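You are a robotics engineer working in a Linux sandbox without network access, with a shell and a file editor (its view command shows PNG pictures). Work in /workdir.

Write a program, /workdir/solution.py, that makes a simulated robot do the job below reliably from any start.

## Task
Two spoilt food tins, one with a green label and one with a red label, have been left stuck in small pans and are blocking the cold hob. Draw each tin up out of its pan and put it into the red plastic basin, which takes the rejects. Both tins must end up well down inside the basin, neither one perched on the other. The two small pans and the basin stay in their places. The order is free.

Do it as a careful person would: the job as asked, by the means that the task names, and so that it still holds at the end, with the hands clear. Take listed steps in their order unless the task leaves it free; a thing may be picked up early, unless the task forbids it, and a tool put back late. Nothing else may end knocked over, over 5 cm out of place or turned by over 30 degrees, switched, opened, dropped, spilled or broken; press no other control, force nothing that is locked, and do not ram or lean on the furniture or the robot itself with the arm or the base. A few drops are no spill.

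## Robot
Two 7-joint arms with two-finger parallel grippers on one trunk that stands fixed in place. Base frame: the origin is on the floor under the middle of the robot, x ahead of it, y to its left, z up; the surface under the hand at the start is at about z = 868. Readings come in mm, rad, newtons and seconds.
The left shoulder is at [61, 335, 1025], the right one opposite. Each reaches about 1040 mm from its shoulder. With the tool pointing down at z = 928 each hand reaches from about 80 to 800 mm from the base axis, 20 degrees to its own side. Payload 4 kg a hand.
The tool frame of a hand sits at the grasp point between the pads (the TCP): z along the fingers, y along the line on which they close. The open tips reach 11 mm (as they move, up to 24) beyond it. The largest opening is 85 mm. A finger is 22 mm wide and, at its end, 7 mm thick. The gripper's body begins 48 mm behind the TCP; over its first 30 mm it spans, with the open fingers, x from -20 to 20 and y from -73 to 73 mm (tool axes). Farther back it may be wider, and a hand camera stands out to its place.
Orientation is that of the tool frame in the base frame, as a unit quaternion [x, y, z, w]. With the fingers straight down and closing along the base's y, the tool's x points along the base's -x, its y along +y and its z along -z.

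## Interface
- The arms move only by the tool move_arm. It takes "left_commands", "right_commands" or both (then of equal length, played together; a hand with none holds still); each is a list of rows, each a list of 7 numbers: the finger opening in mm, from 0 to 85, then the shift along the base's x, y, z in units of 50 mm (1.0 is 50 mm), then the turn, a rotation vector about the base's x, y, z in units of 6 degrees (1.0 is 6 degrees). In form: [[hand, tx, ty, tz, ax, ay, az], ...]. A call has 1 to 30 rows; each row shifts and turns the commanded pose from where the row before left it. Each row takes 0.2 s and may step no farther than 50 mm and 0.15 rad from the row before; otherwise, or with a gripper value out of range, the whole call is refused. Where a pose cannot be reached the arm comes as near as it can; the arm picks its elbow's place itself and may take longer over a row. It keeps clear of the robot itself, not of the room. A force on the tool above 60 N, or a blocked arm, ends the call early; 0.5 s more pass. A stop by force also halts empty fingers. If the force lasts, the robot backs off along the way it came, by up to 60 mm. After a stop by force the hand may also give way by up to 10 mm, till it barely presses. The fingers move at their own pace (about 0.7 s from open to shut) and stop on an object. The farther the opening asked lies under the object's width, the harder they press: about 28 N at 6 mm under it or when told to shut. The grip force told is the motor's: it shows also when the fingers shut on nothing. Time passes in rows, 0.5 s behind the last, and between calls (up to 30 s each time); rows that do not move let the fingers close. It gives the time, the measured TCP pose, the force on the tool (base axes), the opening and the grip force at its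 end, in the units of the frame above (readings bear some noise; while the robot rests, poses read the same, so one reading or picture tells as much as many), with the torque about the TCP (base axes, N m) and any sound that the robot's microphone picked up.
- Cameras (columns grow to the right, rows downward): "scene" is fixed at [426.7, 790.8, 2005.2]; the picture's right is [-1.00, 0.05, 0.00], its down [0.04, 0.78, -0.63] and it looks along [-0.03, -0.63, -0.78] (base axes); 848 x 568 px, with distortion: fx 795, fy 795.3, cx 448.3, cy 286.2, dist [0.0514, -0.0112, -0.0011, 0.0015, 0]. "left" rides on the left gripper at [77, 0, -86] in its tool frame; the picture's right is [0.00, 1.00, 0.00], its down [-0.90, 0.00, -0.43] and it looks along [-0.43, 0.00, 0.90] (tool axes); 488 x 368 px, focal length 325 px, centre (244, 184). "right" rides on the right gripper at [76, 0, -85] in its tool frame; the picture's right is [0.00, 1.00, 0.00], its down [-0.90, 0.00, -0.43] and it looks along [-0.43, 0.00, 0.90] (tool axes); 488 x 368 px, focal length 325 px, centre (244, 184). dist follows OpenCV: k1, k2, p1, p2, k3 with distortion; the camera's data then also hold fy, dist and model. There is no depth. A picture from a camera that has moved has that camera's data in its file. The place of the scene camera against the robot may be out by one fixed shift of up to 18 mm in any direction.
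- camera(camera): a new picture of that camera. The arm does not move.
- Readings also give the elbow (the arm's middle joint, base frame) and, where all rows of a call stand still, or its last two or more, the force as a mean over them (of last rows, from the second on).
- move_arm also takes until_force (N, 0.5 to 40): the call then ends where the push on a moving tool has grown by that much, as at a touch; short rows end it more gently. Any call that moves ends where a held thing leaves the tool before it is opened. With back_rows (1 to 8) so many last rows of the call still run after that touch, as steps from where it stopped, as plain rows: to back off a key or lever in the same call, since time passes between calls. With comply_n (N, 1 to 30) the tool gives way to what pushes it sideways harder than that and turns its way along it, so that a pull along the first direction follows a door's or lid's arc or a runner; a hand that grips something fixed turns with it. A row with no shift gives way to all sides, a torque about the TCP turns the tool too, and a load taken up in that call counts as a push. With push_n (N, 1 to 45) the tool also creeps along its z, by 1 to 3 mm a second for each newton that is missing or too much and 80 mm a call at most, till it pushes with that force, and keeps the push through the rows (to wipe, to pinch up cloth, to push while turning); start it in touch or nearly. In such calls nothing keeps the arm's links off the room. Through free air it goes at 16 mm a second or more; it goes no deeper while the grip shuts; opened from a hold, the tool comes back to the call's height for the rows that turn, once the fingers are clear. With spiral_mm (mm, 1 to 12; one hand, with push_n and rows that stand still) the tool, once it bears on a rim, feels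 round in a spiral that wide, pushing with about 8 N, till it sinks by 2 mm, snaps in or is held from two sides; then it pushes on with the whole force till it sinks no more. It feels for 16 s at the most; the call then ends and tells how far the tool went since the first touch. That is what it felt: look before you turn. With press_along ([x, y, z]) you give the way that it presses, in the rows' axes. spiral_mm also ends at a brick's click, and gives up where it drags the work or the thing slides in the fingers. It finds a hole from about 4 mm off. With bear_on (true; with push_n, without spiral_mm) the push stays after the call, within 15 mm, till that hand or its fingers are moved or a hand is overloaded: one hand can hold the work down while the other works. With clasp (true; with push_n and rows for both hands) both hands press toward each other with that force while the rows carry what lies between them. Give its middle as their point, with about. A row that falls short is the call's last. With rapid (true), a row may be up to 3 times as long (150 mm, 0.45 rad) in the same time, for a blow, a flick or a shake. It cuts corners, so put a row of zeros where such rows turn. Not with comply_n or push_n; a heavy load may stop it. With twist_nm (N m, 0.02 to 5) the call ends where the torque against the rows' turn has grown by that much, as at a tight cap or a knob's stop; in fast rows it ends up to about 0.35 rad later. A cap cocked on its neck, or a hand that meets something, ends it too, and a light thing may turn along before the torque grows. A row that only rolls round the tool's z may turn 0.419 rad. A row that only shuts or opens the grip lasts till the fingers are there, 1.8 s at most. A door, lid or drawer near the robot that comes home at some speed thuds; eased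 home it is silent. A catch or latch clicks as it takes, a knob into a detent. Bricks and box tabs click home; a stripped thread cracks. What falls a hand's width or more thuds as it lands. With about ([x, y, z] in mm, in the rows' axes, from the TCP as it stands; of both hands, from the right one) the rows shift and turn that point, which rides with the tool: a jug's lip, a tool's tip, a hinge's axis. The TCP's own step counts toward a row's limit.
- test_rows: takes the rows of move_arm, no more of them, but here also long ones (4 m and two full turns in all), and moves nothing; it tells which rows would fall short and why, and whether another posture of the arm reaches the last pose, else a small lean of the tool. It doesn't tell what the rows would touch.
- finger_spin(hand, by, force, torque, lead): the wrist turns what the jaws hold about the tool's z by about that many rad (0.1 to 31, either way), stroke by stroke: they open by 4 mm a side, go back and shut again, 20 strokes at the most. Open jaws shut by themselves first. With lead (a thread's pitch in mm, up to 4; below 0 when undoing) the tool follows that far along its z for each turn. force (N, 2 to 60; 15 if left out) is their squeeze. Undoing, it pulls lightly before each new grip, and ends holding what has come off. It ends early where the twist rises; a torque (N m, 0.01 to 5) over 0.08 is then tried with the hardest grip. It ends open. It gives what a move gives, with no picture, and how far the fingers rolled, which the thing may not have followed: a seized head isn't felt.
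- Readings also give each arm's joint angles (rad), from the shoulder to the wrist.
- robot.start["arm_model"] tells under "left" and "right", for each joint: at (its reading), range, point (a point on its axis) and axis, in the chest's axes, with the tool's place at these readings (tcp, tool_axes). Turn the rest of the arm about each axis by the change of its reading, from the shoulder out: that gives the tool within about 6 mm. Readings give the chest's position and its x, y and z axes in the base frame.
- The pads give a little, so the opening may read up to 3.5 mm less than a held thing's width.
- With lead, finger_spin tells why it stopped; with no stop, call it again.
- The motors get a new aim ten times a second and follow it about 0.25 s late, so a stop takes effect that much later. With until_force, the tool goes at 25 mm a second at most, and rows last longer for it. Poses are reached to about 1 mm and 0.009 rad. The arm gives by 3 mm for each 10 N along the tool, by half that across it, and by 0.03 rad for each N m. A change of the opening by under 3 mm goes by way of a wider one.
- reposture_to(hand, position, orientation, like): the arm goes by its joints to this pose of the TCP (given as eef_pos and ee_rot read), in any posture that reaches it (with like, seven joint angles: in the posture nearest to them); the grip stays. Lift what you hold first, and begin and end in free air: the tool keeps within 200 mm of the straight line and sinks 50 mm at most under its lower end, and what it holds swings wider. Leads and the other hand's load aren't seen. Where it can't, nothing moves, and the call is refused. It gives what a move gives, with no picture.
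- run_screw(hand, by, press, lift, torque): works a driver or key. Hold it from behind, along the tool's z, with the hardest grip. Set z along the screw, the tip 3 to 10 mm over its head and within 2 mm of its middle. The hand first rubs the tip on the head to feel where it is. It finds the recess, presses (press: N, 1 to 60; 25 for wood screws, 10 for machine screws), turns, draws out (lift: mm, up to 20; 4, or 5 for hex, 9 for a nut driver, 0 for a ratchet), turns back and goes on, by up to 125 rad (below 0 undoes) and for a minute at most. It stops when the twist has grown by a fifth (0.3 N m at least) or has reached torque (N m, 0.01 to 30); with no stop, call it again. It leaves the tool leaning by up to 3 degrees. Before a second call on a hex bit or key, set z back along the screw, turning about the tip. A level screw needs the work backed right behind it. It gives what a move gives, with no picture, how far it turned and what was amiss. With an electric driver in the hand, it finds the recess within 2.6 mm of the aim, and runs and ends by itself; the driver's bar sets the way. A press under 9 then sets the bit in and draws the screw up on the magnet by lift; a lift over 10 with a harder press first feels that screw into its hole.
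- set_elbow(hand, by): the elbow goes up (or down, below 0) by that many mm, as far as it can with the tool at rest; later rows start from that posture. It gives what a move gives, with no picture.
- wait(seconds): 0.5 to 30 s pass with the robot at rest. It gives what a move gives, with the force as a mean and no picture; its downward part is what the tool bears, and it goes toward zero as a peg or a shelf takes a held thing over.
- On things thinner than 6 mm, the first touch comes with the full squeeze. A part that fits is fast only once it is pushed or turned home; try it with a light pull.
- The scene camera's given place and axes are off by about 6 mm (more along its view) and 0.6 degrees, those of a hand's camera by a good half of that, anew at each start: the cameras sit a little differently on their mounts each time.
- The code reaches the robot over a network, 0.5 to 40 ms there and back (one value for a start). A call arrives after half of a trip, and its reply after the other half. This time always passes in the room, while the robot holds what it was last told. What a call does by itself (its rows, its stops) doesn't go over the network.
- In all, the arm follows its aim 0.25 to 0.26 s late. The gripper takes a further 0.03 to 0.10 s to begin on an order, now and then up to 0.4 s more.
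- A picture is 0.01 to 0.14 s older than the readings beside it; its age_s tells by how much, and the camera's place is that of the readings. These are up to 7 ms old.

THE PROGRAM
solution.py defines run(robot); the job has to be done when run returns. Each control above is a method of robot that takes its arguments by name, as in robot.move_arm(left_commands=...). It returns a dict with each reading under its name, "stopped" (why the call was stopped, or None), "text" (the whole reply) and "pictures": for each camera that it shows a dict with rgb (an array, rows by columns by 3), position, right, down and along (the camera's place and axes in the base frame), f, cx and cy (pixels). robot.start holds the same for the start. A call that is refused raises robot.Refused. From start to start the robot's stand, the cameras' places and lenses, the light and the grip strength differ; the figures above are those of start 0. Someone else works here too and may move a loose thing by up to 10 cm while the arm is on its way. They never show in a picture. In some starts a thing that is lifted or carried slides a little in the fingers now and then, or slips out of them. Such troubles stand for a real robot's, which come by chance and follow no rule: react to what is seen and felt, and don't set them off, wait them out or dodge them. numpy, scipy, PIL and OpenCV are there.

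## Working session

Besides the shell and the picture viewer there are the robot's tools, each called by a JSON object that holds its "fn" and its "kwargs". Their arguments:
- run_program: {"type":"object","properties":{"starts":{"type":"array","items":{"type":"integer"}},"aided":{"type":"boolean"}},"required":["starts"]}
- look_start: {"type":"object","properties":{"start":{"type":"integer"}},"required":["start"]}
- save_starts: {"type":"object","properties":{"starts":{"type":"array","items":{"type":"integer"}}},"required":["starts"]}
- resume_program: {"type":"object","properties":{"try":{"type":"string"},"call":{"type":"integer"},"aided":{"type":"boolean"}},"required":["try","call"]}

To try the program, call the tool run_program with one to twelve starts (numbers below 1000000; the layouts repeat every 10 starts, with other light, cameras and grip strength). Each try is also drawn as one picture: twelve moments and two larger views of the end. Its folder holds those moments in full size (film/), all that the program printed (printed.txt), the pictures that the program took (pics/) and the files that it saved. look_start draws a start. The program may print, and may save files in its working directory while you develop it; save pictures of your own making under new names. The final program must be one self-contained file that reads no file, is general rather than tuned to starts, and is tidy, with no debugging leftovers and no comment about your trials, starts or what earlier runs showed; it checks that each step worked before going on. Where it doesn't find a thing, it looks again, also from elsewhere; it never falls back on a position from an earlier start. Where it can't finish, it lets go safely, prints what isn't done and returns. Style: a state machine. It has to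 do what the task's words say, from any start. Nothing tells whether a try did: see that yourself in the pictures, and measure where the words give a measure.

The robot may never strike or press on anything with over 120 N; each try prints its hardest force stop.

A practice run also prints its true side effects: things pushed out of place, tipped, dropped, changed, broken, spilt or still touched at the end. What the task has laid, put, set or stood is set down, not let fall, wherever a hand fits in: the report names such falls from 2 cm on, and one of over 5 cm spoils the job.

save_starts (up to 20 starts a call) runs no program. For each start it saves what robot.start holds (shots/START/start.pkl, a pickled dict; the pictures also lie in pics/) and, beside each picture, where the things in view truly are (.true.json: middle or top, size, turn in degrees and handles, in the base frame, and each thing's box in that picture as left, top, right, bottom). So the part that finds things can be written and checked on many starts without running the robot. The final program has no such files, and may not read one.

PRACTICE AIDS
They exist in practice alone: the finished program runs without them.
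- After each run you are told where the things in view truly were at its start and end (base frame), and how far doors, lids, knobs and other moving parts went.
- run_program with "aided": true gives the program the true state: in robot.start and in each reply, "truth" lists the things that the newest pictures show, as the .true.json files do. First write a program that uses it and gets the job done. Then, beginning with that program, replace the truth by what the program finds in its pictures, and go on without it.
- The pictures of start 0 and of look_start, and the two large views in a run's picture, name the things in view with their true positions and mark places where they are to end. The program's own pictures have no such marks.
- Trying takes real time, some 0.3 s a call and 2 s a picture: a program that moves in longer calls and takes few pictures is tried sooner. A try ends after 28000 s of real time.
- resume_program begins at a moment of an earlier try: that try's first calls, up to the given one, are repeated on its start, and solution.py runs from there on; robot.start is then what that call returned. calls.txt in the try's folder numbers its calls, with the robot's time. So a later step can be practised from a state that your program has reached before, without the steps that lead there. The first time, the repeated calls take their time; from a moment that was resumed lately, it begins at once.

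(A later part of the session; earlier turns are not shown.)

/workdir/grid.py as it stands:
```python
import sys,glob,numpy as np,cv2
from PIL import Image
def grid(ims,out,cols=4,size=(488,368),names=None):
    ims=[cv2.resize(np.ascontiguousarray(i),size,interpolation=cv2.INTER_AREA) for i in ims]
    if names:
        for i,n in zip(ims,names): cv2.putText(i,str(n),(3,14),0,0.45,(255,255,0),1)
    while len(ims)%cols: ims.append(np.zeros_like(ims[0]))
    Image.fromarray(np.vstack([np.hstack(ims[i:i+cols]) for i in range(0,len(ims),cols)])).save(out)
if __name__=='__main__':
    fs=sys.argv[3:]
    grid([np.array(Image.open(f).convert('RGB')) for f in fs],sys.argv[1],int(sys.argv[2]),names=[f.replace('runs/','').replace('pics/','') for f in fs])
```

{"fn": "run_program", "kwargs": {"starts": [7,8,9,10,11,12,13,14,15,16], "aided": true}}

```text
start 7: the program ran to its end; ended at 71 s after 55 calls; force stops 0; side effects: none; picture: runs/004_start7/film.png
truly, at the start (base frame, mm): food tin middle [477.0, 233.0, 970.0], turned 180.0 degrees; plastic basin middle [570.0, 20.0, 958.0], turned 180.0 degrees; food tin middle [478.0, -235.0, 970.0], turned 180.0 degrees; steel milk pot middle [477.0, 233.0, 952.0], turned 180.0 degrees; old milk pan middle [478.0, -197.0, 964.0], turned 180.0 degrees; large burner cap middle [482.0, 242.0, 896.0], turned 180.0 degrees; simmer ring knob middle [354.0, -98.0, 876.0], turned to 0.0 degrees (shut 0.0, open 170.0); small ring knob middle [354.0, -170.0, 876.0], turned to 0.0 degrees (shut 0.0, open 170.0); wok ring knob middle [354.0, -23.0, 876.0], turned to 0.0 degrees (shut 0.0, open 170.0); hob spark button middle [359.0, -235.0, 872.0], slid to -0.0 (shut 0.0, open 4.0); medium ring knob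 middle [354.0, 120.0, 876.0], turned to 0.0 degrees (shut 0.0, open 170.0); near pan support middle [574.0, 239.0, 890.0], turned 180.0 degrees; large ring knob middle [354.0, 49.0, 876.0], turned to 0.0 degrees (shut 0.0, open 170.0); far pan support middle [574.0, -229.0, 890.0], turned 180.0 degrees; wok pan support middle [563.0, 20.0, 890.0], turned 180.0 degrees; medium burner cap middle [662.0, 245.0, 896.0], turned 180.0 degrees
truly, at the end (base frame, mm): food tin middle [570.0, 62.0, 970.0], turned 180.0 degrees; plastic basin middle [570.0, 20.0, 958.0], turned 180.0 degrees; food tin middle [571.0, -22.0, 970.0], turned 180.0 degrees; steel milk pot middle [477.0, 233.0, 952.0], turned 180.0 degrees; old milk pan middle [478.0, -197.0, 964.0], turned 180.0 degrees; hob spark button middle [359.0, -235.0, 872.0], slid to -0.0 (shut 0.0, open 4.0); large burner cap middle [482.0, 242.0, 896.0], turned 180.0 degrees; small ring knob middle [354.0, -170.0, 876.0], turned to 0.0 degrees (shut 0.0, open 170.0); medium ring knob middle [354.0, 120.0, 876.0], turned to 0.0 degrees (shut 0.0, open 170.0); simmer ring knob middle [354.0, -98.0, 876.0], turned to 0.0 degrees (shut 0.0, open 170.0); near pan support middle [574.0, 239.0, 890.0], turned 180.0 degrees; far pan support middle [574.0, -229.0, 890.0], turned 180.0 degrees; fork middle [595.0, -515.0, 927.0], turned 180.0 degrees; large ring knob middle [354.0, 49.0, 876.0], turned to 0.0 degrees (shut 0.0, open 170.0); wok ring knob middle [354.0, -23.0, 876.0], turned to 0.0 degrees (shut 0.0, open 170.0); medium burner cap middle [662.0, 245.0, 896.0], turned 180.0 degrees
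truly, parts that move: simmer ring knob turns from 0 (shut) to 170 (open) degrees: 0 at the start, 0 to 0 on the way, 0 at the end; small ring knob turns from 0 (shut) to 170 (open) degrees: 0 at the start, 0 to 0 on the way, 0 at the end; wok ring knob turns from 0 (shut) to 170 (open) degrees: 0 at the start, 0 to 0 on the way, 0 at the end; hob spark button slides from 0 (shut) to 4 (open) mm: -0 at the start, -0 to -0 on the way, -0 at the end; medium ring knob turns from 0 (shut) to 170 (open) degrees: 0 at the start, 0 to 0 on the way, 0 at the end; large ring knob turns from 0 (shut) to 170 (open) degrees: 0 at the start, 0 to 0 on the way, 0 at the end

start 8: the program ran to its end; ended at 69 s after 55 calls; force stops 0; side effects: none; picture: runs/004_start8/film.png
truly, at the start (base frame, mm): food tin middle [427.0, 233.0, 970.0], turned 180.0 degrees; plastic basin middle [520.0, 20.0, 958.0], turned 180.0 degrees; food tin middle [428.0, -235.0, 970.0], turned 180.0 degrees; old milk pan middle [428.0, -197.0, 964.0], turned 180.0 degrees; steel milk pot middle [427.0, 233.0, 952.0], turned 180.0 degrees; simmer ring knob middle [304.0, -98.0, 876.0], turned to 0.0 degrees (shut 0.0, open 170.0); small ring knob middle [304.0, -170.0, 876.0], turned to 0.0 degrees (shut 0.0, open 170.0); wok ring knob middle [304.0, -23.0, 876.0], turned to 0.0 degrees (shut 0.0, open 170.0); large burner cap middle [432.0, 242.0, 896.0], turned 180.0 degrees; hob spark button middle [309.0, -235.0, 872.0], slid to -0.0 (shut 0.0, open 4.0); medium ring knob middle [304.0, 120.0, 876.0], turned to 0.0 degrees (shut 0.0, open 170.0); large ring knob middle [304.0, 49.0, 876.0], turned to 0.0 degrees (shut 0.0, open 170.0); wok pan support middle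 [513.0, 20.0, 890.0], turned 180.0 degrees; far pan support middle [524.0, -229.0, 890.0], turned 180.0 degrees; near pan support middle [524.0, 239.0, 890.0], turned 180.0 degrees; simmer burner cap middle [610.0, -225.0, 896.0], turned 180.0 degrees
truly, at the end (base frame, mm): food tin middle [520.0, 65.0, 970.0], turned -180.0 degrees; plastic basin middle [520.0, 20.0, 958.0], turned 180.0 degrees; food tin middle [521.0, -26.0, 970.0], turned 180.0 degrees; steel milk pot middle [427.0, 233.0, 952.0], turned 180.0 degrees; old milk pan middle [428.0, -197.0, 964.0], turned 180.0 degrees; large burner cap middle [432.0, 242.0, 896.0], turned 180.0 degrees; hob spark button middle [309.0, -235.0, 872.0], slid to -0.0 (shut 0.0, open 4.0); small ring knob middle [304.0, -170.0, 876.0], turned to 0.0 degrees (shut 0.0, open 170.0); near pan support middle [524.0, 239.0, 890.0], turned 180.0 degrees; far pan support middle [524.0, -229.0, 890.0], turned 180.0 degrees; medium ring knob middle [304.0, 120.0, 876.0], turned to 0.0 degrees (shut 0.0, open 170.0); fork middle [545.0, -515.0, 927.0], turned 180.0 degrees; simmer ring knob middle [304.0, -98.0, 876.0], turned to 0.0 degrees (shut 0.0, open 170.0); medium burner cap middle [612.0, 245.0, 896.0], turned 180.0 degrees; simmer burner cap middle [610.0, -225.0, 896.0], turned 180.0 degrees; large ring knob middle [304.0, 49.0, 876.0], turned to 0.0 degrees (shut 0.0, open 170.0)
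truly, parts that move: simmer ring knob turns from 0 (shut) to 170 (open) degrees: 0 at the start, 0 to 0 on the way, 0 at the end; small ring knob turns from 0 (shut) to 170 (open) degrees: 0 at the start, 0 to 0 on the way, 0 at the end; wok ring knob turns from 0 (shut) to 170 (open) degrees: 0 at the start, 0 to 0 on the way, 0 at the end; hob spark button slides from 0 (shut) to 4 (open) mm: -0 at the start, -0 to -0 on the way, -0 at the end; medium ring knob turns from 0 (shut) to 170 (open) degrees: 0 at the start, 0 to 0 on the way, 0 at the end; large ring knob turns from 0 (shut) to 170 (open) degrees: 0 at the start, 0 to 0 on the way, 0 at the end

start 9: the program ran to its end; ended at 70 s after 55 calls; force stops 0; side effects: none; picture: runs/004_start9/film.png
truly, at the start (base frame, mm): food tin middle [427.0, 283.0, 970.0], turned 180.0 degrees; plastic basin middle [520.0, 70.0, 958.0], turned 180.0 degrees; food tin middle [428.0, -185.0, 970.0], turned 180.0 degrees; old milk pan middle [428.0, -147.0, 964.0], turned 180.0 degrees; steel milk pot middle [427.0, 283.0, 952.0], turned 180.0 degrees; simmer ring knob middle [304.0, -48.0, 876.0], turned to 0.0 degrees (shut 0.0, open 170.0); wok ring knob middle [304.0, 27.0, 876.0], turned to 0.0 degrees (shut 0.0, open 170.0); small ring knob middle [304.0, -120.0, 876.0], turned to 0.0 degrees (shut 0.0, open 170.0); large burner cap middle [432.0, 292.0, 896.0], turned 180.0 degrees; large ring knob middle [304.0, 99.0, 876.0], turned to 0.0 degrees (shut 0.0, open 170.0); wok pan support middle [513.0, 70.0, 890.0], turned 180.0 degrees; hob spark button middle [309.0, -185.0, 872.0], slid to -0.0 (shut 0.0, open 4.0); far pan support middle [524.0, -179.0, 890.0], turned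 180.0 degrees; medium ring knob middle [304.0, 170.0, 876.0], turned to 0.0 degrees (shut 0.0, open 170.0); near pan support middle [524.0, 289.0, 890.0], turned 180.0 degrees; simmer burner cap middle [610.0, -175.0, 896.0], turned 180.0 degrees
truly, at the end (base frame, mm): food tin middle [521.0, 114.0, 970.0], turned -180.0 degrees; plastic basin middle [520.0, 70.0, 958.0], turned 180.0 degrees; food tin middle [519.0, 26.0, 970.0], turned -179.0 degrees; steel milk pot middle [427.0, 283.0, 952.0], turned 180.0 degrees; large burner cap middle [432.0, 292.0, 896.0], turned 180.0 degrees; old milk pan middle [428.0, -147.0, 964.0], turned 180.0 degrees; hob spark button middle [309.0, -185.0, 872.0], slid to -0.0 (shut 0.0, open 4.0); medium ring knob middle [304.0, 170.0, 876.0], turned to 0.0 degrees (shut 0.0, open 170.0); fork middle [545.0, -465.0, 927.0], turned 180.0 degrees; near pan support middle [524.0, 289.0, 890.0], turned 180.0 degrees; small ring knob middle [304.0, -120.0, 876.0], turned to 0.0 degrees (shut 0.0, open 170.0); large ring knob middle [304.0, 99.0, 876.0], turned to 0.0 degrees (shut 0.0, open 170.0); far pan support middle [524.0, -179.0, 890.0], turned 180.0 degrees; medium burner cap middle [612.0, 295.0, 896.0], turned 180.0 degrees; simmer ring knob middle [304.0, -48.0, 876.0], turned to 0.0 degrees (shut 0.0, open 170.0); simmer burner cap middle [610.0, -175.0, 896.0], turned 180.0 degrees
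truly, parts that move: simmer ring knob turns from 0 (shut) to 170 (open) degrees: 0 at the start, 0 to 0 on the way, 0 at the end; wok ring knob turns from 0 (shut) to 170 (open) degrees: 0 at the start, 0 to 0 on the way, 0 at the end; small ring knob turns from 0 (shut) to 170 (open) degrees: 0 at the start, 0 to 0 on the way, 0 at the end; large ring knob turns from 0 (shut) to 170 (open) degrees: 0 at the start, 0 to 0 on the way, 0 at the end; hob spark button slides from 0 (shut) to 4 (open) mm: -0 at the start, -0 to -0 on the way, -0 at the end; medium ring knob turns from 0 (shut) to 170 (open) degrees: 0 at the start, 0 to 0 on the way, 0 at the end

start 10: the program ran to its end; ended at 69 s after 55 calls; force stops 0; side effects: none; picture: runs/004_start10/film.png
truly, at the start (base frame, mm): food tin middle [427.0, 283.0, 970.0], turned -180.0 degrees; plastic basin middle [520.0, 70.0, 958.0], turned -180.0 degrees; food tin middle [428.0, -185.0, 970.0], turned 180.0 degrees; old milk pan middle [428.0, -147.0, 964.0], turned 180.0 degrees; steel milk pot middle [427.0, 283.0, 952.0], turned -180.0 degrees; medium ring knob middle [304.0, 170.0, 876.0], turned to 0.0 degrees (shut 0.0, open 170.0); small ring knob middle [304.0, -120.0, 876.0], turned to 0.0 degrees (shut 0.0, open 170.0); simmer ring knob middle [304.0, -48.0, 876.0], turned to 0.0 degrees (shut 0.0, open 170.0); large ring knob middle [304.0, 99.0, 876.0], turned to 0.0 degrees (shut 0.0, open 170.0); large burner cap middle [432.0, 292.0, 896.0], turned 180.0 degrees; hob spark button middle [309.0, -185.0, 872.0], slid to -0.0 (shut 0.0, open 4.0); wok ring knob middle [304.0, 27.0, 876.0], turned to 0.0 degrees (shut 0.0, open 170.0); far pan support middle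 [524.0, -178.0, 890.0], turned 180.0 degrees; wok pan support middle [513.0, 70.0, 890.0], turned 180.0 degrees; near pan support middle [524.0, 289.0, 890.0], turned 180.0 degrees; simmer burner cap middle [610.0, -175.0, 896.0], turned 180.0 degrees
truly, at the end (base frame, mm): food tin middle [520.0, 117.0, 970.0], turned -180.0 degrees; plastic basin middle [520.0, 71.0, 958.0], turned -180.0 degrees; food tin middle [521.0, 26.0, 970.0], turned -180.0 degrees; steel milk pot middle [427.0, 283.0, 952.0], turned 180.0 degrees; large burner cap middle [432.0, 292.0, 896.0], turned 180.0 degrees; old milk pan middle [428.0, -147.0, 964.0], turned 180.0 degrees; hob spark button middle [309.0, -185.0, 872.0], slid to -0.0 (shut 0.0, open 4.0); fork middle [545.0, -465.0, 927.0], turned 180.0 degrees; near pan support middle [524.0, 289.0, 890.0], turned -180.0 degrees; small ring knob middle [304.0, -120.0, 876.0], turned to 0.0 degrees (shut 0.0, open 170.0); far pan support middle [524.0, -178.0, 890.0], turned 180.0 degrees; medium burner cap middle [612.0, 295.0, 896.0], turned 180.0 degrees; simmer burner cap middle [610.0, -175.0, 896.0], turned 180.0 degrees; cutlery basket middle [607.0, -485.0, 896.0], turned 180.0 degrees; wok pan support middle [513.0, 70.0, 890.0], turned 180.0 degrees
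truly, parts that move: medium ring knob turns from 0 (shut) to 170 (open) degrees: 0 at the start, 0 to 0 on the way, 0 at the end; small ring knob turns from 0 (shut) to 170 (open) degrees: 0 at the start, 0 to 0 on the way, 0 at the end; simmer ring knob turns from 0 (shut) to 170 (open) degrees: 0 at the start, 0 to 0 on the way, 0 at the end; large ring knob turns from 0 (shut) to 170 (open) degrees: 0 at the start, 0 to 0 on the way, 0 at the end; hob spark button slides from 0 (shut) to 4 (open) mm: -0 at the start, -0 to -0 on the way, -0 at the end; wok ring knob turns from 0 (shut) to 170 (open) degrees: 0 at the start, 0 to 0 on the way, 0 at the end

start 11: the program ran to its end; ended at 71 s after 55 calls; force stops 0; side effects: none; picture: runs/004_start11/film.png
truly, at the start (base frame, mm): food tin middle [477.0, 233.0, 970.0], turned 180.0 degrees; plastic basin middle [570.0, 20.0, 958.0], turned 180.0 degrees; food tin middle [478.0, -235.0, 970.0], turned 180.0 degrees; old milk pan middle [478.0, -197.0, 964.0], turned 180.0 degrees; small ring knob middle [354.0, -170.0, 876.0], turned to 0.0 degrees (shut 0.0, open 170.0); simmer ring knob middle [354.0, -98.0, 876.0], turned to 0.0 degrees (shut 0.0, open 170.0); hob spark button middle [359.0, -235.0, 872.0], slid to -0.0 (shut 0.0, open 4.0); wok ring knob middle [354.0, -23.0, 876.0], turned to 0.0 degrees (shut 0.0, open 170.0); steel milk pot middle [477.0, 233.0, 952.0], turned 180.0 degrees; large ring knob middle [354.0, 49.0, 876.0], turned to 0.0 degrees (shut 0.0, open 170.0); medium ring knob middle [354.0, 120.0, 876.0], turned to 0.0 degrees (shut 0.0, open 170.0); large burner cap middle [482.0, 242.0, 896.0], turned 180.0 degrees; far pan support middle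 [574.0, -229.0, 890.0], turned 180.0 degrees; wok pan support middle [563.0, 20.0, 890.0], turned 180.0 degrees; simmer burner cap middle [660.0, -225.0, 896.0], turned 180.0 degrees; near pan support middle [574.0, 239.0, 890.0], turned 180.0 degrees
truly, at the end (base frame, mm): food tin middle [572.0, 65.0, 970.0], turned -180.0 degrees; plastic basin middle [570.0, 20.0, 958.0], turned 180.0 degrees; food tin middle [570.0, -26.0, 970.0], turned 179.0 degrees; steel milk pot middle [477.0, 233.0, 952.0], turned 180.0 degrees; old milk pan middle [478.0, -197.0, 964.0], turned 180.0 degrees; hob spark button middle [359.0, -235.0, 872.0], slid to -0.0 (shut 0.0, open 4.0); large burner cap middle [482.0, 242.0, 896.0], turned 180.0 degrees; small ring knob middle [354.0, -170.0, 876.0], turned to 0.0 degrees (shut 0.0, open 170.0); medium ring knob middle [354.0, 120.0, 876.0], turned to 0.0 degrees (shut 0.0, open 170.0); simmer ring knob middle [354.0, -98.0, 876.0], turned to 0.0 degrees (shut 0.0, open 170.0); near pan support middle [574.0, 239.0, 890.0], turned 180.0 degrees; far pan support middle [574.0, -229.0, 890.0], turned 180.0 degrees; fork middle [595.0, -515.0, 927.0], turned 180.0 degrees; large ring knob middle [354.0, 49.0, 876.0], turned to 0.0 degrees (shut 0.0, open 170.0); wok ring knob middle [354.0, -23.0, 876.0], turned to 0.0 degrees (shut 0.0, open 170.0); medium burner cap middle [662.0, 245.0, 896.0], turned 180.0 degrees
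truly, parts that move: small ring knob turns from 0 (shut) to 170 (open) degrees: 0 at the start, 0 to 0 on the way, 0 at the end; simmer ring knob turns from 0 (shut) to 170 (open) degrees: 0 at the start, 0 to 0 on the way, 0 at the end; hob spark button slides from 0 (shut) to 4 (open) mm: -0 at the start, -0 to -0 on the way, -0 at the end; wok ring knob turns from 0 (shut) to 170 (open) degrees: 0 at the start, 0 to 0 on the way, 0 at the end; large ring knob turns from 0 (shut) to 170 (open) degrees: 0 at the start, 0 to 0 on the way, 0 at the end; medium ring knob turns from 0 (shut) to 170 (open) degrees: 0 at the start, 0 to 0 on the way, 0 at the end

start 12: the program ran to its end; ended at 103 s after 85 calls; force stops 0; side effects: none; picture: runs/004_start12/film.png
truly, at the start (base frame, mm): food tin middle [427.0, 233.0, 970.0], turned 180.0 degrees; plastic basin middle [520.0, 20.0, 958.0], turned 180.0 degrees; food tin middle [428.0, -235.0, 970.0], turned 180.0 degrees; old milk pan middle [428.0, -197.0, 964.0], turned 180.0 degrees; steel milk pot middle [427.0, 233.0, 952.0], turned 180.0 degrees; medium ring knob middle [304.0, 120.0, 876.0], turned to 0.0 degrees (shut 0.0, open 170.0); large burner cap middle [432.0, 242.0, 896.0], turned 180.0 degrees; simmer ring knob middle [304.0, -98.0, 876.0], turned to 0.0 degrees (shut 0.0, open 170.0); small ring knob middle [304.0, -170.0, 876.0], turned to 0.0 degrees (shut 0.0, open 170.0); large ring knob middle [304.0, 49.0, 876.0], turned to 0.0 degrees (shut 0.0, open 170.0); wok ring knob middle [304.0, -23.0, 876.0], turned to 0.0 degrees (shut 0.0, open 170.0); hob spark button middle [309.0, -235.0, 872.0], slid to -0.0 (shut 0.0, open 4.0); far pan support middle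 [524.0, -229.0, 890.0], turned 180.0 degrees; near pan support middle [524.0, 239.0, 890.0], turned 180.0 degrees; wok pan support middle [513.0, 20.0, 890.0], turned 180.0 degrees; simmer burner cap middle [610.0, -225.0, 896.0], turned 180.0 degrees
truly, at the end (base frame, mm): food tin middle [520.0, 64.0, 970.0], turned -175.0 degrees; plastic basin middle [520.0, 20.0, 958.0], turned 180.0 degrees; food tin middle [521.0, -26.0, 970.0], turned 170.0 degrees; steel milk pot middle [430.0, 234.0, 952.0], turned 179.0 degrees; old milk pan middle [428.0, -197.0, 964.0], turned 180.0 degrees; large burner cap middle [432.0, 242.0, 896.0], turned 180.0 degrees; hob spark button middle [309.0, -235.0, 872.0], slid to -0.0 (shut 0.0, open 4.0); small ring knob middle [304.0, -170.0, 876.0], turned to 0.0 degrees (shut 0.0, open 170.0); near pan support middle [524.0, 239.0, 890.0], turned 180.0 degrees; far pan support middle [524.0, -229.0, 890.0], turned 180.0 degrees; medium ring knob middle [304.0, 120.0, 876.0], turned to 0.0 degrees (shut 0.0, open 170.0); fork middle [545.0, -515.0, 927.0], turned 180.0 degrees; simmer ring knob middle [304.0, -98.0, 876.0], turned to 0.0 degrees (shut 0.0, open 170.0); medium burner cap middle [612.0, 245.0, 896.0], turned 180.0 degrees; simmer burner cap middle [610.0, -225.0, 896.0], turned 180.0 degrees; large ring knob middle [304.0, 49.0, 876.0], turned to 0.0 degrees (shut 0.0, open 170.0)
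truly, parts that move: medium ring knob turns from 0 (shut) to 170 (open) degrees: 0 at the start, 0 to 0 on the way, 0 at the end; simmer ring knob turns from 0 (shut) to 170 (open) degrees: 0 at the start, 0 to 0 on the way, 0 at the end; small ring knob turns from 0 (shut) to 170 (open) degrees: 0 at the start, 0 to 0 on the way, 0 at the end; large ring knob turns from 0 (shut) to 170 (open) degrees: 0 at the start, 0 to 0 on the way, 0 at the end; wok ring knob turns from 0 (shut) to 170 (open) degrees: 0 at the start, 0 to 0 on the way, 0 at the end; hob spark button slides from 0 (shut) to 4 (open) mm: -0 at the start, -0 to -0 on the way, -0 at the end

start 13: the program ran to its end; ended at 69 s after 55 calls; force stops 0; side effects: none; picture: runs/004_start13/film.png
truly, at the start (base frame, mm): food tin middle [427.0, 283.0, 970.0], turned 180.0 degrees; plastic basin middle [520.0, 70.0, 958.0], turned 180.0 degrees; food tin middle [428.0, -185.0, 970.0], turned 180.0 degrees; old milk pan middle [428.0, -147.0, 964.0], turned 180.0 degrees; steel milk pot middle [427.0, 283.0, 952.0], turned 180.0 degrees; medium ring knob middle [304.0, 170.0, 876.0], turned to 0.0 degrees (shut 0.0, open 170.0); simmer ring knob middle [304.0, -48.0, 876.0], turned to 0.0 degrees (shut 0.0, open 170.0); large ring knob middle [304.0, 99.0, 876.0], turned to 0.0 degrees (shut 0.0, open 170.0); small ring knob middle [304.0, -120.0, 876.0], turned to 0.0 degrees (shut 0.0, open 170.0); large burner cap middle [432.0, 292.0, 896.0], turned 180.0 degrees; wok ring knob middle [304.0, 27.0, 876.0], turned to 0.0 degrees (shut 0.0, open 170.0); hob spark button middle [309.0, -185.0, 872.0], slid to -0.0 (shut 0.0, open 4.0); wok pan support middle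 [513.0, 70.0, 890.0], turned 180.0 degrees; far pan support middle [524.0, -179.0, 890.0], turned 180.0 degrees; near pan support middle [524.0, 289.0, 890.0], turned 180.0 degrees; simmer burner cap middle [610.0, -175.0, 896.0], turned 180.0 degrees
truly, at the end (base frame, mm): food tin middle [520.0, 116.0, 970.0], turned 180.0 degrees; plastic basin middle [520.0, 70.0, 958.0], turned 180.0 degrees; food tin middle [520.0, 26.0, 970.0], turned 180.0 degrees; steel milk pot middle [427.0, 283.0, 952.0], turned 180.0 degrees; large burner cap middle [432.0, 292.0, 896.0], turned 180.0 degrees; old milk pan middle [428.0, -147.0, 964.0], turned 180.0 degrees; hob spark button middle [309.0, -185.0, 872.0], slid to -0.0 (shut 0.0, open 4.0); medium ring knob middle [304.0, 170.0, 876.0], turned to 0.0 degrees (shut 0.0, open 170.0); fork middle [545.0, -465.0, 927.0], turned 180.0 degrees; near pan support middle [524.0, 289.0, 890.0], turned 180.0 degrees; small ring knob middle [304.0, -120.0, 876.0], turned to 0.0 degrees (shut 0.0, open 170.0); far pan support middle [524.0, -179.0, 890.0], turned 180.0 degrees; medium burner cap middle [612.0, 295.0, 896.0], turned 180.0 degrees; simmer ring knob middle [304.0, -48.0, 876.0], turned to 0.0 degrees (shut 0.0, open 170.0); simmer burner cap middle [610.0, -175.0, 896.0], turned 180.0 degrees; cutlery basket middle [607.0, -485.0, 896.0], turned 180.0 degrees
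truly, parts that move: medium ring knob turns from 0 (shut) to 170 (open) degrees: 0 at the start, 0 to 0 on the way, 0 at the end; simmer ring knob turns from 0 (shut) to 170 (open) degrees: 0 at the start, 0 to 0 on the way, 0 at the end; large ring knob turns from 0 (shut) to 170 (open) degrees: 0 at the start, 0 to 0 on the way, 0 at the end; small ring knob turns from 0 (shut) to 170 (open) degrees: 0 at the start, 0 to 0 on the way, 0 at the end; wok ring knob turns from 0 (shut) to 170 (open) degrees: 0 at the start, 0 to 0 on the way, 0 at the end; hob spark button slides from 0 (shut) to 4 (open) mm: -0 at the start, -0 to -0 on the way, -0 at the end

start 14: the program ran to its end; ended at 70 s after 55 calls; force stops 0; side effects: none; picture: runs/004_start14/film.png
truly, at the start (base frame, mm): food tin middle [477.0, 233.0, 970.0], turned 180.0 degrees; plastic basin middle [570.0, 20.0, 958.0], turned 180.0 degrees; food tin middle [478.0, -235.0, 970.0], turned 180.0 degrees; old milk pan middle [478.0, -197.0, 964.0], turned 180.0 degrees; small ring knob middle [354.0, -170.0, 876.0], turned to 0.0 degrees (shut 0.0, open 170.0); simmer ring knob middle [354.0, -98.0, 876.0], turned to 0.0 degrees (shut 0.0, open 170.0); steel milk pot middle [477.0, 233.0, 952.0], turned 180.0 degrees; hob spark button middle [359.0, -235.0, 872.0], slid to -0.0 (shut 0.0, open 4.0); small burner cap middle [478.0, -235.0, 896.0], turned 180.0 degrees; wok ring knob middle [354.0, -23.0, 876.0], turned to 0.0 degrees (shut 0.0, open 170.0); medium ring knob middle [354.0, 120.0, 876.0], turned to 0.0 degrees (shut 0.0, open 170.0); large ring knob middle [354.0, 49.0, 876.0], turned to 0.0 degrees (shut 0.0, open 170.0); large burner cap middle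 [482.0, 242.0, 896.0], turned 180.0 degrees; far pan support middle [574.0, -229.0, 890.0], turned 180.0 degrees; wok pan support middle [563.0, 20.0, 890.0], turned 180.0 degrees; near pan support middle [574.0, 239.0, 890.0], turned 180.0 degrees
truly, at the end (base frame, mm): food tin middle [572.0, 57.0, 970.0], turned -179.0 degrees; plastic basin middle [570.0, 20.0, 958.0], turned 180.0 degrees; food tin middle [571.0, -19.0, 970.0], turned 180.0 degrees; steel milk pot middle [477.0, 233.0, 952.0], turned 180.0 degrees; old milk pan middle [478.0, -197.0, 964.0], turned 180.0 degrees; hob spark button middle [359.0, -235.0, 872.0], slid to -0.0 (shut 0.0, open 4.0); small burner cap middle [478.0, -235.0, 896.0], turned 180.0 degrees; large burner cap middle [482.0, 242.0, 896.0], turned 180.0 degrees; small ring knob middle [354.0, -170.0, 876.0], turned to 0.0 degrees (shut 0.0, open 170.0); medium ring knob middle [354.0, 120.0, 876.0], turned to 0.0 degrees (shut 0.0, open 170.0); simmer ring knob middle [354.0, -98.0, 876.0], turned to 0.0 degrees (shut 0.0, open 170.0); near pan support middle [574.0, 239.0, 890.0], turned 180.0 degrees; far pan support middle [574.0, -229.0, 890.0], turned 180.0 degrees; fork middle [595.0, -515.0, 927.0], turned 180.0 degrees; large ring knob middle [354.0, 49.0, 876.0], turned to 0.0 degrees (shut 0.0, open 170.0); wok ring knob middle [354.0, -23.0, 876.0], turned to 0.0 degrees (shut 0.0, open 170.0)
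truly, parts that move: small ring knob turns from 0 (shut) to 170 (open) degrees: 0 at the start, 0 to 0 on the way, 0 at the end; simmer ring knob turns from 0 (shut) to 170 (open) degrees: 0 at the start, 0 to 0 on the way, 0 at the end; hob spark button slides from 0 (shut) to 4 (open) mm: -0 at the start, -0 to -0 on the way, -0 at the end; wok ring knob turns from 0 (shut) to 170 (open) degrees: 0 at the start, 0 to 0 on the way, 0 at the end; medium ring knob turns from 0 (shut) to 170 (open) degrees: 0 at the start, 0 to 0 on the way, 0 at the end; large ring knob turns from 0 (shut) to 170 (open) degrees: 0 at the start, 0 to 0 on the way, 0 at the end

start 15: the program ran to its end; ended at 69 s after 55 calls; force stops 0; side effects: none; picture: runs/004_start15/film.png
truly, at the start (base frame, mm): food tin middle [427.0, 233.0, 970.0], turned 180.0 degrees; plastic basin middle [520.0, 20.0, 958.0], turned 180.0 degrees; food tin middle [428.0, -235.0, 970.0], turned 180.0 degrees; old milk pan middle [428.0, -197.0, 964.0], turned 180.0 degrees; steel milk pot middle [427.0, 233.0, 952.0], turned 180.0 degrees; simmer ring knob middle [304.0, -98.0, 876.0], turned to 0.0 degrees (shut 0.0, open 170.0); small ring knob middle [304.0, -170.0, 876.0], turned to 0.0 degrees (shut 0.0, open 170.0); wok ring knob middle [304.0, -23.0, 876.0], turned to 0.0 degrees (shut 0.0, open 170.0); hob spark button middle [309.0, -235.0, 872.0], slid to -0.0 (shut 0.0, open 4.0); medium ring knob middle [304.0, 120.0, 876.0], turned to 0.0 degrees (shut 0.0, open 170.0); large ring knob middle [304.0, 49.0, 876.0], turned to 0.0 degrees (shut 0.0, open 170.0); far pan support middle [524.0, -229.0, 890.0], turned 180.0 degrees; wok pan support middle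 [513.0, 20.0, 890.0], turned 180.0 degrees; near pan support middle [524.0, 239.0, 890.0], turned 180.0 degrees; simmer burner cap middle [610.0, -225.0, 896.0], turned 180.0 degrees; medium burner cap middle [612.0, 245.0, 896.0], turned 180.0 degrees
truly, at the end (base frame, mm): food tin middle [519.0, 59.0, 970.0], turned 179.0 degrees; plastic basin middle [520.0, 20.0, 958.0], turned 180.0 degrees; food tin middle [521.0, -22.0, 970.0], turned 180.0 degrees; steel milk pot middle [427.0, 233.0, 952.0], turned 180.0 degrees; old milk pan middle [428.0, -197.0, 964.0], turned 180.0 degrees; hob spark button middle [309.0, -235.0, 872.0], slid to -0.0 (shut 0.0, open 4.0); small ring knob middle [304.0, -170.0, 876.0], turned to 0.0 degrees (shut 0.0, open 170.0); near pan support middle [524.0, 239.0, 890.0], turned 180.0 degrees; medium ring knob middle [304.0, 120.0, 876.0], turned to 0.0 degrees (shut 0.0, open 170.0); far pan support middle [524.0, -229.0, 890.0], turned 180.0 degrees; fork middle [545.0, -515.0, 927.0], turned 180.0 degrees; simmer ring knob middle [304.0, -98.0, 876.0], turned to 0.0 degrees (shut 0.0, open 170.0); medium burner cap middle [612.0, 245.0, 896.0], turned 180.0 degrees; large ring knob middle [304.0, 49.0, 876.0], turned to 0.0 degrees (shut 0.0, open 170.0); simmer burner cap middle [610.0, -225.0, 896.0], turned 180.0 degrees; wok ring knob middle [304.0, -23.0, 876.0], turned to 0.0 degrees (shut 0.0, open 170.0)
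truly, parts that move: simmer ring knob turns from 0 (shut) to 170 (open) degrees: 0 at the start, 0 to 0 on the way, 0 at the end; small ring knob turns from 0 (shut) to 170 (open) degrees: 0 at the start, 0 to 0 on the way, 0 at the end; wok ring knob turns from 0 (shut) to 170 (open) degrees: 0 at the start, 0 to 0 on the way, 0 at the end; hob spark button slides from 0 (shut) to 4 (open) mm: -0 at the start, -0 to -0 on the way, -0 at the end; medium ring knob turns from 0 (shut) to 170 (open) degrees: 0 at the start, 0 to 0 on the way, 0 at the end; large ring knob turns from 0 (shut) to 170 (open) degrees: 0 at the start, 0 to 0 on the way, 0 at the end

start 16: the program ran to its end; ended at 86 s after 70 calls; force stops 0; side effects: none; picture: runs/004_start16/film.png
truly, at the start (base frame, mm): food tin middle [427.0, 283.0, 970.0], turned 180.0 degrees; plastic basin middle [520.0, 70.0, 958.0], turned 180.0 degrees; food tin middle [428.0, -185.0, 970.0], turned 180.0 degrees; steel milk pot middle [427.0, 283.0, 952.0], turned 180.0 degrees; old milk pan middle [428.0, -147.0, 964.0], turned 180.0 degrees; large burner cap middle [432.0, 292.0, 896.0], turned 180.0 degrees; medium ring knob middle [304.0, 170.0, 876.0], turned to 0.0 degrees (shut 0.0, open 170.0); near pan support middle [524.0, 289.0, 890.0], turned 180.0 degrees; small ring knob middle [304.0, -120.0, 876.0], turned to 0.0 degrees (shut 0.0, open 170.0); simmer ring knob middle [304.0, -48.0, 876.0], turned to 0.0 degrees (shut 0.0, open 170.0); hob spark button middle [309.0, -185.0, 872.0], slid to -0.0 (shut 0.0, open 4.0); wok ring knob middle [304.0, 27.0, 876.0], turned to 0.0 degrees (shut 0.0, open 170.0); large ring knob middle [304.0, 99.0, 876.0],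 turned to 0.0 degrees (shut 0.0, open 170.0); far pan support middle [524.0, -179.0, 890.0], turned 180.0 degrees; medium burner cap middle [612.0, 295.0, 896.0], turned 180.0 degrees; wok pan support middle [513.0, 70.0, 890.0], turned 180.0 degrees
truly, at the end (base frame, mm): food tin middle [520.0, 111.0, 970.0], turned 174.0 degrees; plastic basin middle [520.0, 70.0, 958.0], turned 180.0 degrees; food tin middle [521.0, 32.0, 970.0], turned 177.0 degrees; steel milk pot middle [427.0, 283.0, 952.0], turned 180.0 degrees; large burner cap middle [432.0, 292.0, 896.0], turned 180.0 degrees; old milk pan middle [426.0, -147.0, 964.0], turned -179.0 degrees; hob spark button middle [309.0, -185.0, 872.0], slid to -0.0 (shut 0.0, open 4.0); medium ring knob middle [304.0, 170.0, 876.0], turned to 0.0 degrees (shut 0.0, open 170.0); fork middle [545.0, -465.0, 927.0], turned 180.0 degrees; near pan support middle [524.0, 289.0, 890.0], turned 180.0 degrees; small ring knob middle [304.0, -120.0, 876.0], turned to 0.0 degrees (shut 0.0, open 170.0); large ring knob middle [304.0, 99.0, 876.0], turned to 0.0 degrees (shut 0.0, open 170.0); far pan support middle [524.0, -179.0, 890.0], turned 180.0 degrees; medium burner cap middle [612.0, 295.0, 896.0], turned 180.0 degrees; simmer ring knob middle [304.0, -48.0, 876.0], turned to 0.0 degrees (shut 0.0, open 170.0); wok ring knob middle [304.0, 27.0, 876.0], turned to 0.0 degrees (shut 0.0, open 170.0)
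truly, parts that move: medium ring knob turns from 0 (shut) to 170 (open) degrees: 0 at the start, 0 to 0 on the way, 0 at the end; small ring knob turns from 0 (shut) to 170 (open) degrees: 0 at the start, 0 to 0 on the way, 0 at the end; simmer ring knob turns from 0 (shut) to 170 (open) degrees: 0 at the start, 0 to 0 on the way, 0 at the end; hob spark button slides from 0 (shut) to 4 (open) mm: -0 at the start, -0 to -0 on the way, -0 at the end; wok ring knob turns from 0 (shut) to 170 (open) degrees: 0 at the start, 0 to 0 on the way, 0 at the end; large ring knob turns from 0 (shut) to 170 (open) degrees: 0 at the start, 0 to 0 on the way, 0 at the end
```

```bash
cd /workdir; for s in 12 16; do echo == $s; grep -A7 'left the tool' runs/004_start$s/log.txt | sed -E 's/ \[[-0-9., ]{40,}\]//' | cut -c1-150; done; grep -c 'out of reach' runs/004*/log.txt | tr '\n' ' '; for s in 10 11; do grep -A2 ' 985\.\]' runs/004_start$s/log.txt | cut -c1-150; done; grep -h -o "\] \[.*\] \[.*\]$" runs/004*/log.txt | sed -E 's/.*\] (\[[^]]*\] \[[^]]*\])$/\1/; s/row [0-9]+/row N/g' | sort | uniq -c
```

```text
== 12
left [ 427.  233. 1112.] t 18.7 [426.2, 234.9, 1112.8] F [0.1, -0.8, -0.3] w 0.2 16.6 ['stopped in row 9 (left hand): the held thing left the tool; th
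      T steel milk pot [430.0, 234.0, 952.0] 179.0 0 
      T left [435.0, 234.0, 970.0] -178.0 0 [   9.   -1. -143.]
LOST
left [ 426.  235. 1120.] t 22.6 [426.5, 235.0, 1120.9] F [0.6, 0.4, 0.0] w 85.0 0.1 [] []
left [ 435.  234. 1120.] t 25.2 [434.7, 234.0, 1118.7] F [-0.4, 0.0, -0.2] w 85.0 0.0 [] []
left [ 435.  234. 1120.] t 27.9 [435.8, 233.3, 1120.4] F [-0.6, -0.4, -0.3] w 85.0 0.0 [] []
left [ 435.  234. 1060.] t 29.1 [435.0, 234.2, 1060.0] F [0.6, -0.2, 0.6] w 85.0 0.1 [] []
--
right [ 428. -235. 1112.] t 67.4 [428.7, -235.6, 1113.0] F [-0.9, 0.2, -0.3] w 0.1 16.9 ['stopped in row 8 (right hand): the held thing left the tool;
      T right [430.0, -236.0, 970.0] 179.0 0 [   1.   -0. -143.]
LOST
right [ 429. -236. 1120.] t 71.2 [428.4, -235.7, 1119.3] F [-0.6, -0.9, 0.1] w 85.1 0.0 [] []
right [ 430. -236. 1120.] t 73.9 [431.1, -235.5, 1121.0] F [0.7, -0.4, 0.7] w 85.1 0.0 [] []
right [ 430. -236. 1120.] t 76.5 [429.6, -236.9, 1118.9] F [-0.8, 0.0, -0.7] w 85.1 0.0 [] []
right [ 430. -236. 1060.] t 77.5 [431.0, -236.9, 1060.7] F [0.1, -0.4, 0.0] w 85.1 0.1 [] []
right [ 430. -236.  998.] t 80.6 [430.2, -234.1, 997.9] F [0.1, -0.2, 0.4] w 85.1 0.1 [] []
== 16
right [ 428. -185. 1112.] t 49.9 [428.2, -184.8, 1112.2] F [-0.7, 0.4, 0.1] w 0.1 29.1 ['stopped in row 9 (right hand): the held thing left the tool; 
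      T old milk pan [426.0, -146.0, 964.0] -179.0 0 
      T right [424.0, -187.0, 970.0] 176.0 0 [  -4.   -2. -142.]
LOST
right [ 428. -185. 1120.] t 53.7 [428.3, -184.8, 1120.7] F [-0.5, -0.1, 0.2] w 85.0 0.1 [] []
right [ 424. -187. 1120.] t 56.3 [424.3, -186.6, 1118.6] F [0.2, -0.6, -0.8] w 85.0 0.1 [] []
right [ 424. -187. 1120.] t 59.0 [424.5, -186.7, 1120.2] F [0.1, -0.1, 0.4] w 85.0 0.1 [] []
right [ 424. -187. 1060.] t 60.2 [424.3, -187.3, 1059.5] F [0.4, 0.4, 0.0] w 85.0 0.1 [] []
runs/004_start10/log.txt:0 runs/004_start11/log.txt:0 runs/004_start12/log.txt:0 runs/004_start13/log.txt:0 runs/004_start14/log.txt:0 runs/004_start15/log.txt:0 runs/004_start16/log.txt:0 runs/004_start7/log.txt:0 runs/004_start8/log.txt:0 runs/004_start9/log.txt:0 left [520. 115. 985.] t 28.8 [520.0, 114.6, 1000.8] F [-1.1, -0.7, -1.8] w 74.1 38.7 [0.548, 0.506, 0.19, 1.337, -0.098, 1.306, 1.216] ['stopped in ro
      T left [520.0, 118.0, 970.0] -180.0 1 [  0.   3. -31.]
left [ 520.  115. 1001.] t 30.4 [520.3, 114.4, 999.9] F [-0.1, -0.3, -1.0] w 85.3 0.1 [0.553, 0.51, 0.192, 1.332, -0.091, 1.309, 1.21] [] []
--
right [520.  26. 985.] t 60.5 [521.3, 27.3, 997.4] F [0.1, 0.0, -2.4] w 73.8 39.3 [0.723, 0.696, 0.14, 1.005, -0.087, 1.442, 0.969] ['stopped in row 1
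      T right [521.0, 26.0, 970.0] -180.0 0 [ -0.  -1. -27.]
right [521.  27. 997.] t 62.0 [520.3, 26.6, 996.7] F [-0.6, -0.2, -0.6] w 85.2 0.1 [0.717, 0.698, 0.138, 1.004, -0.093, 1.447, 0.963] [] []
left [570.  65. 985.] t 30.2 [571.9, 65.1, 1000.1] F [0.1, -0.7, -2.7] w 74.0 42.1 [0.878, 0.789, 0.939, 1.051, -0.611, 1.555, 1.464] ['stopped in row
      T left [572.0, 65.0, 970.0] -180.0 0 [  0.  -0. -30.]
left [ 572.   65. 1000.] t 31.8 [571.8, 64.6, 999.7] F [0.1, 0.9, 0.2] w 85.1 0.1 [0.874, 0.787, 0.935, 1.054, -0.613, 1.553, 1.473] [] []
--
right [570. -25. 985.] t 62.8 [569.9, -25.2, 997.5] F [-0.1, -0.8, -2.9] w 73.8 42.4 [0.616, 0.73, 0.187, 0.944, -0.126, 1.475, 1.103] ['stopped in ro
      T right [570.0, -26.0, 970.0] 179.0 0 [  0.  -1. -28.]
right [570. -25. 998.] t 64.4 [570.1, -24.9, 997.4] F [-0.6, -0.4, 0.8] w 85.2 0.0 [0.62, 0.735, 0.187, 0.935, -0.12, 1.484, 1.105] [] []
      7 ['stopped in row N (left hand): the force on the tool changed by as muc'] ['stopped in row N (left hand)']
      3 ['stopped in row N (left hand): the force on the tool changed by as much'] ['stopped in row N (left hand)']
      1 ['stopped in row N (left hand): the held thing left the tool; the comman'] ['stopped in row N (left hand)']
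      9 ['stopped in row N (right hand): the force on the tool changed by as mu'] ['stopped in row N (right hand)']
      1 ['stopped in row N (right hand): the force on the tool changed by as muc'] ['stopped in row N (right hand)']
      2 ['stopped in row N (right hand): the held thing left the tool; the comma'] ['stopped in row N (right hand)']
     10 [] ["left joints allow a turn about the tool's z of"]
     10 [] ["right joints allow a turn about the tool's z of"]
     10 [] ['left_mean force', 'right_mean force']
    278 [] []
```

```bash
cd /workdir
cat > data.py <<'E'
import pickle,glob,cv2,numpy as np
def load(f):
    d=pickle.load(open(f,'rb')); d['pic']['rgb']=cv2.imdecode(d['pic'].pop('png'),1); d['file']=f[5:-4]; return d
def many(*pats):
    for pat in pats:
        for f in sorted(glob.glob('runs/'+pat+'.pkl')): yield load(f)
E
python3 - <<'E'
from data import *
from grid import grid
ds=list(many('004*/*_low'))
grid([d['pic']['rgb'][50:320,110:380] for d in ds],'v/a.png',7,(270,270),[d['file'][4:] for d in ds])
ds=[d for s in (9,13,14) for d in many(f'004_start{s}/*_over',f'004_start{s}/*right_inside',f'004_start{s}/*right_placed',f'004_start{s}/*right_check')]
grid([d['pic']['rgb'] for d in ds],'v/b.png',5,(390,294),[d['file'][4:] for d in ds])
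E
```

```text
(no output)
```

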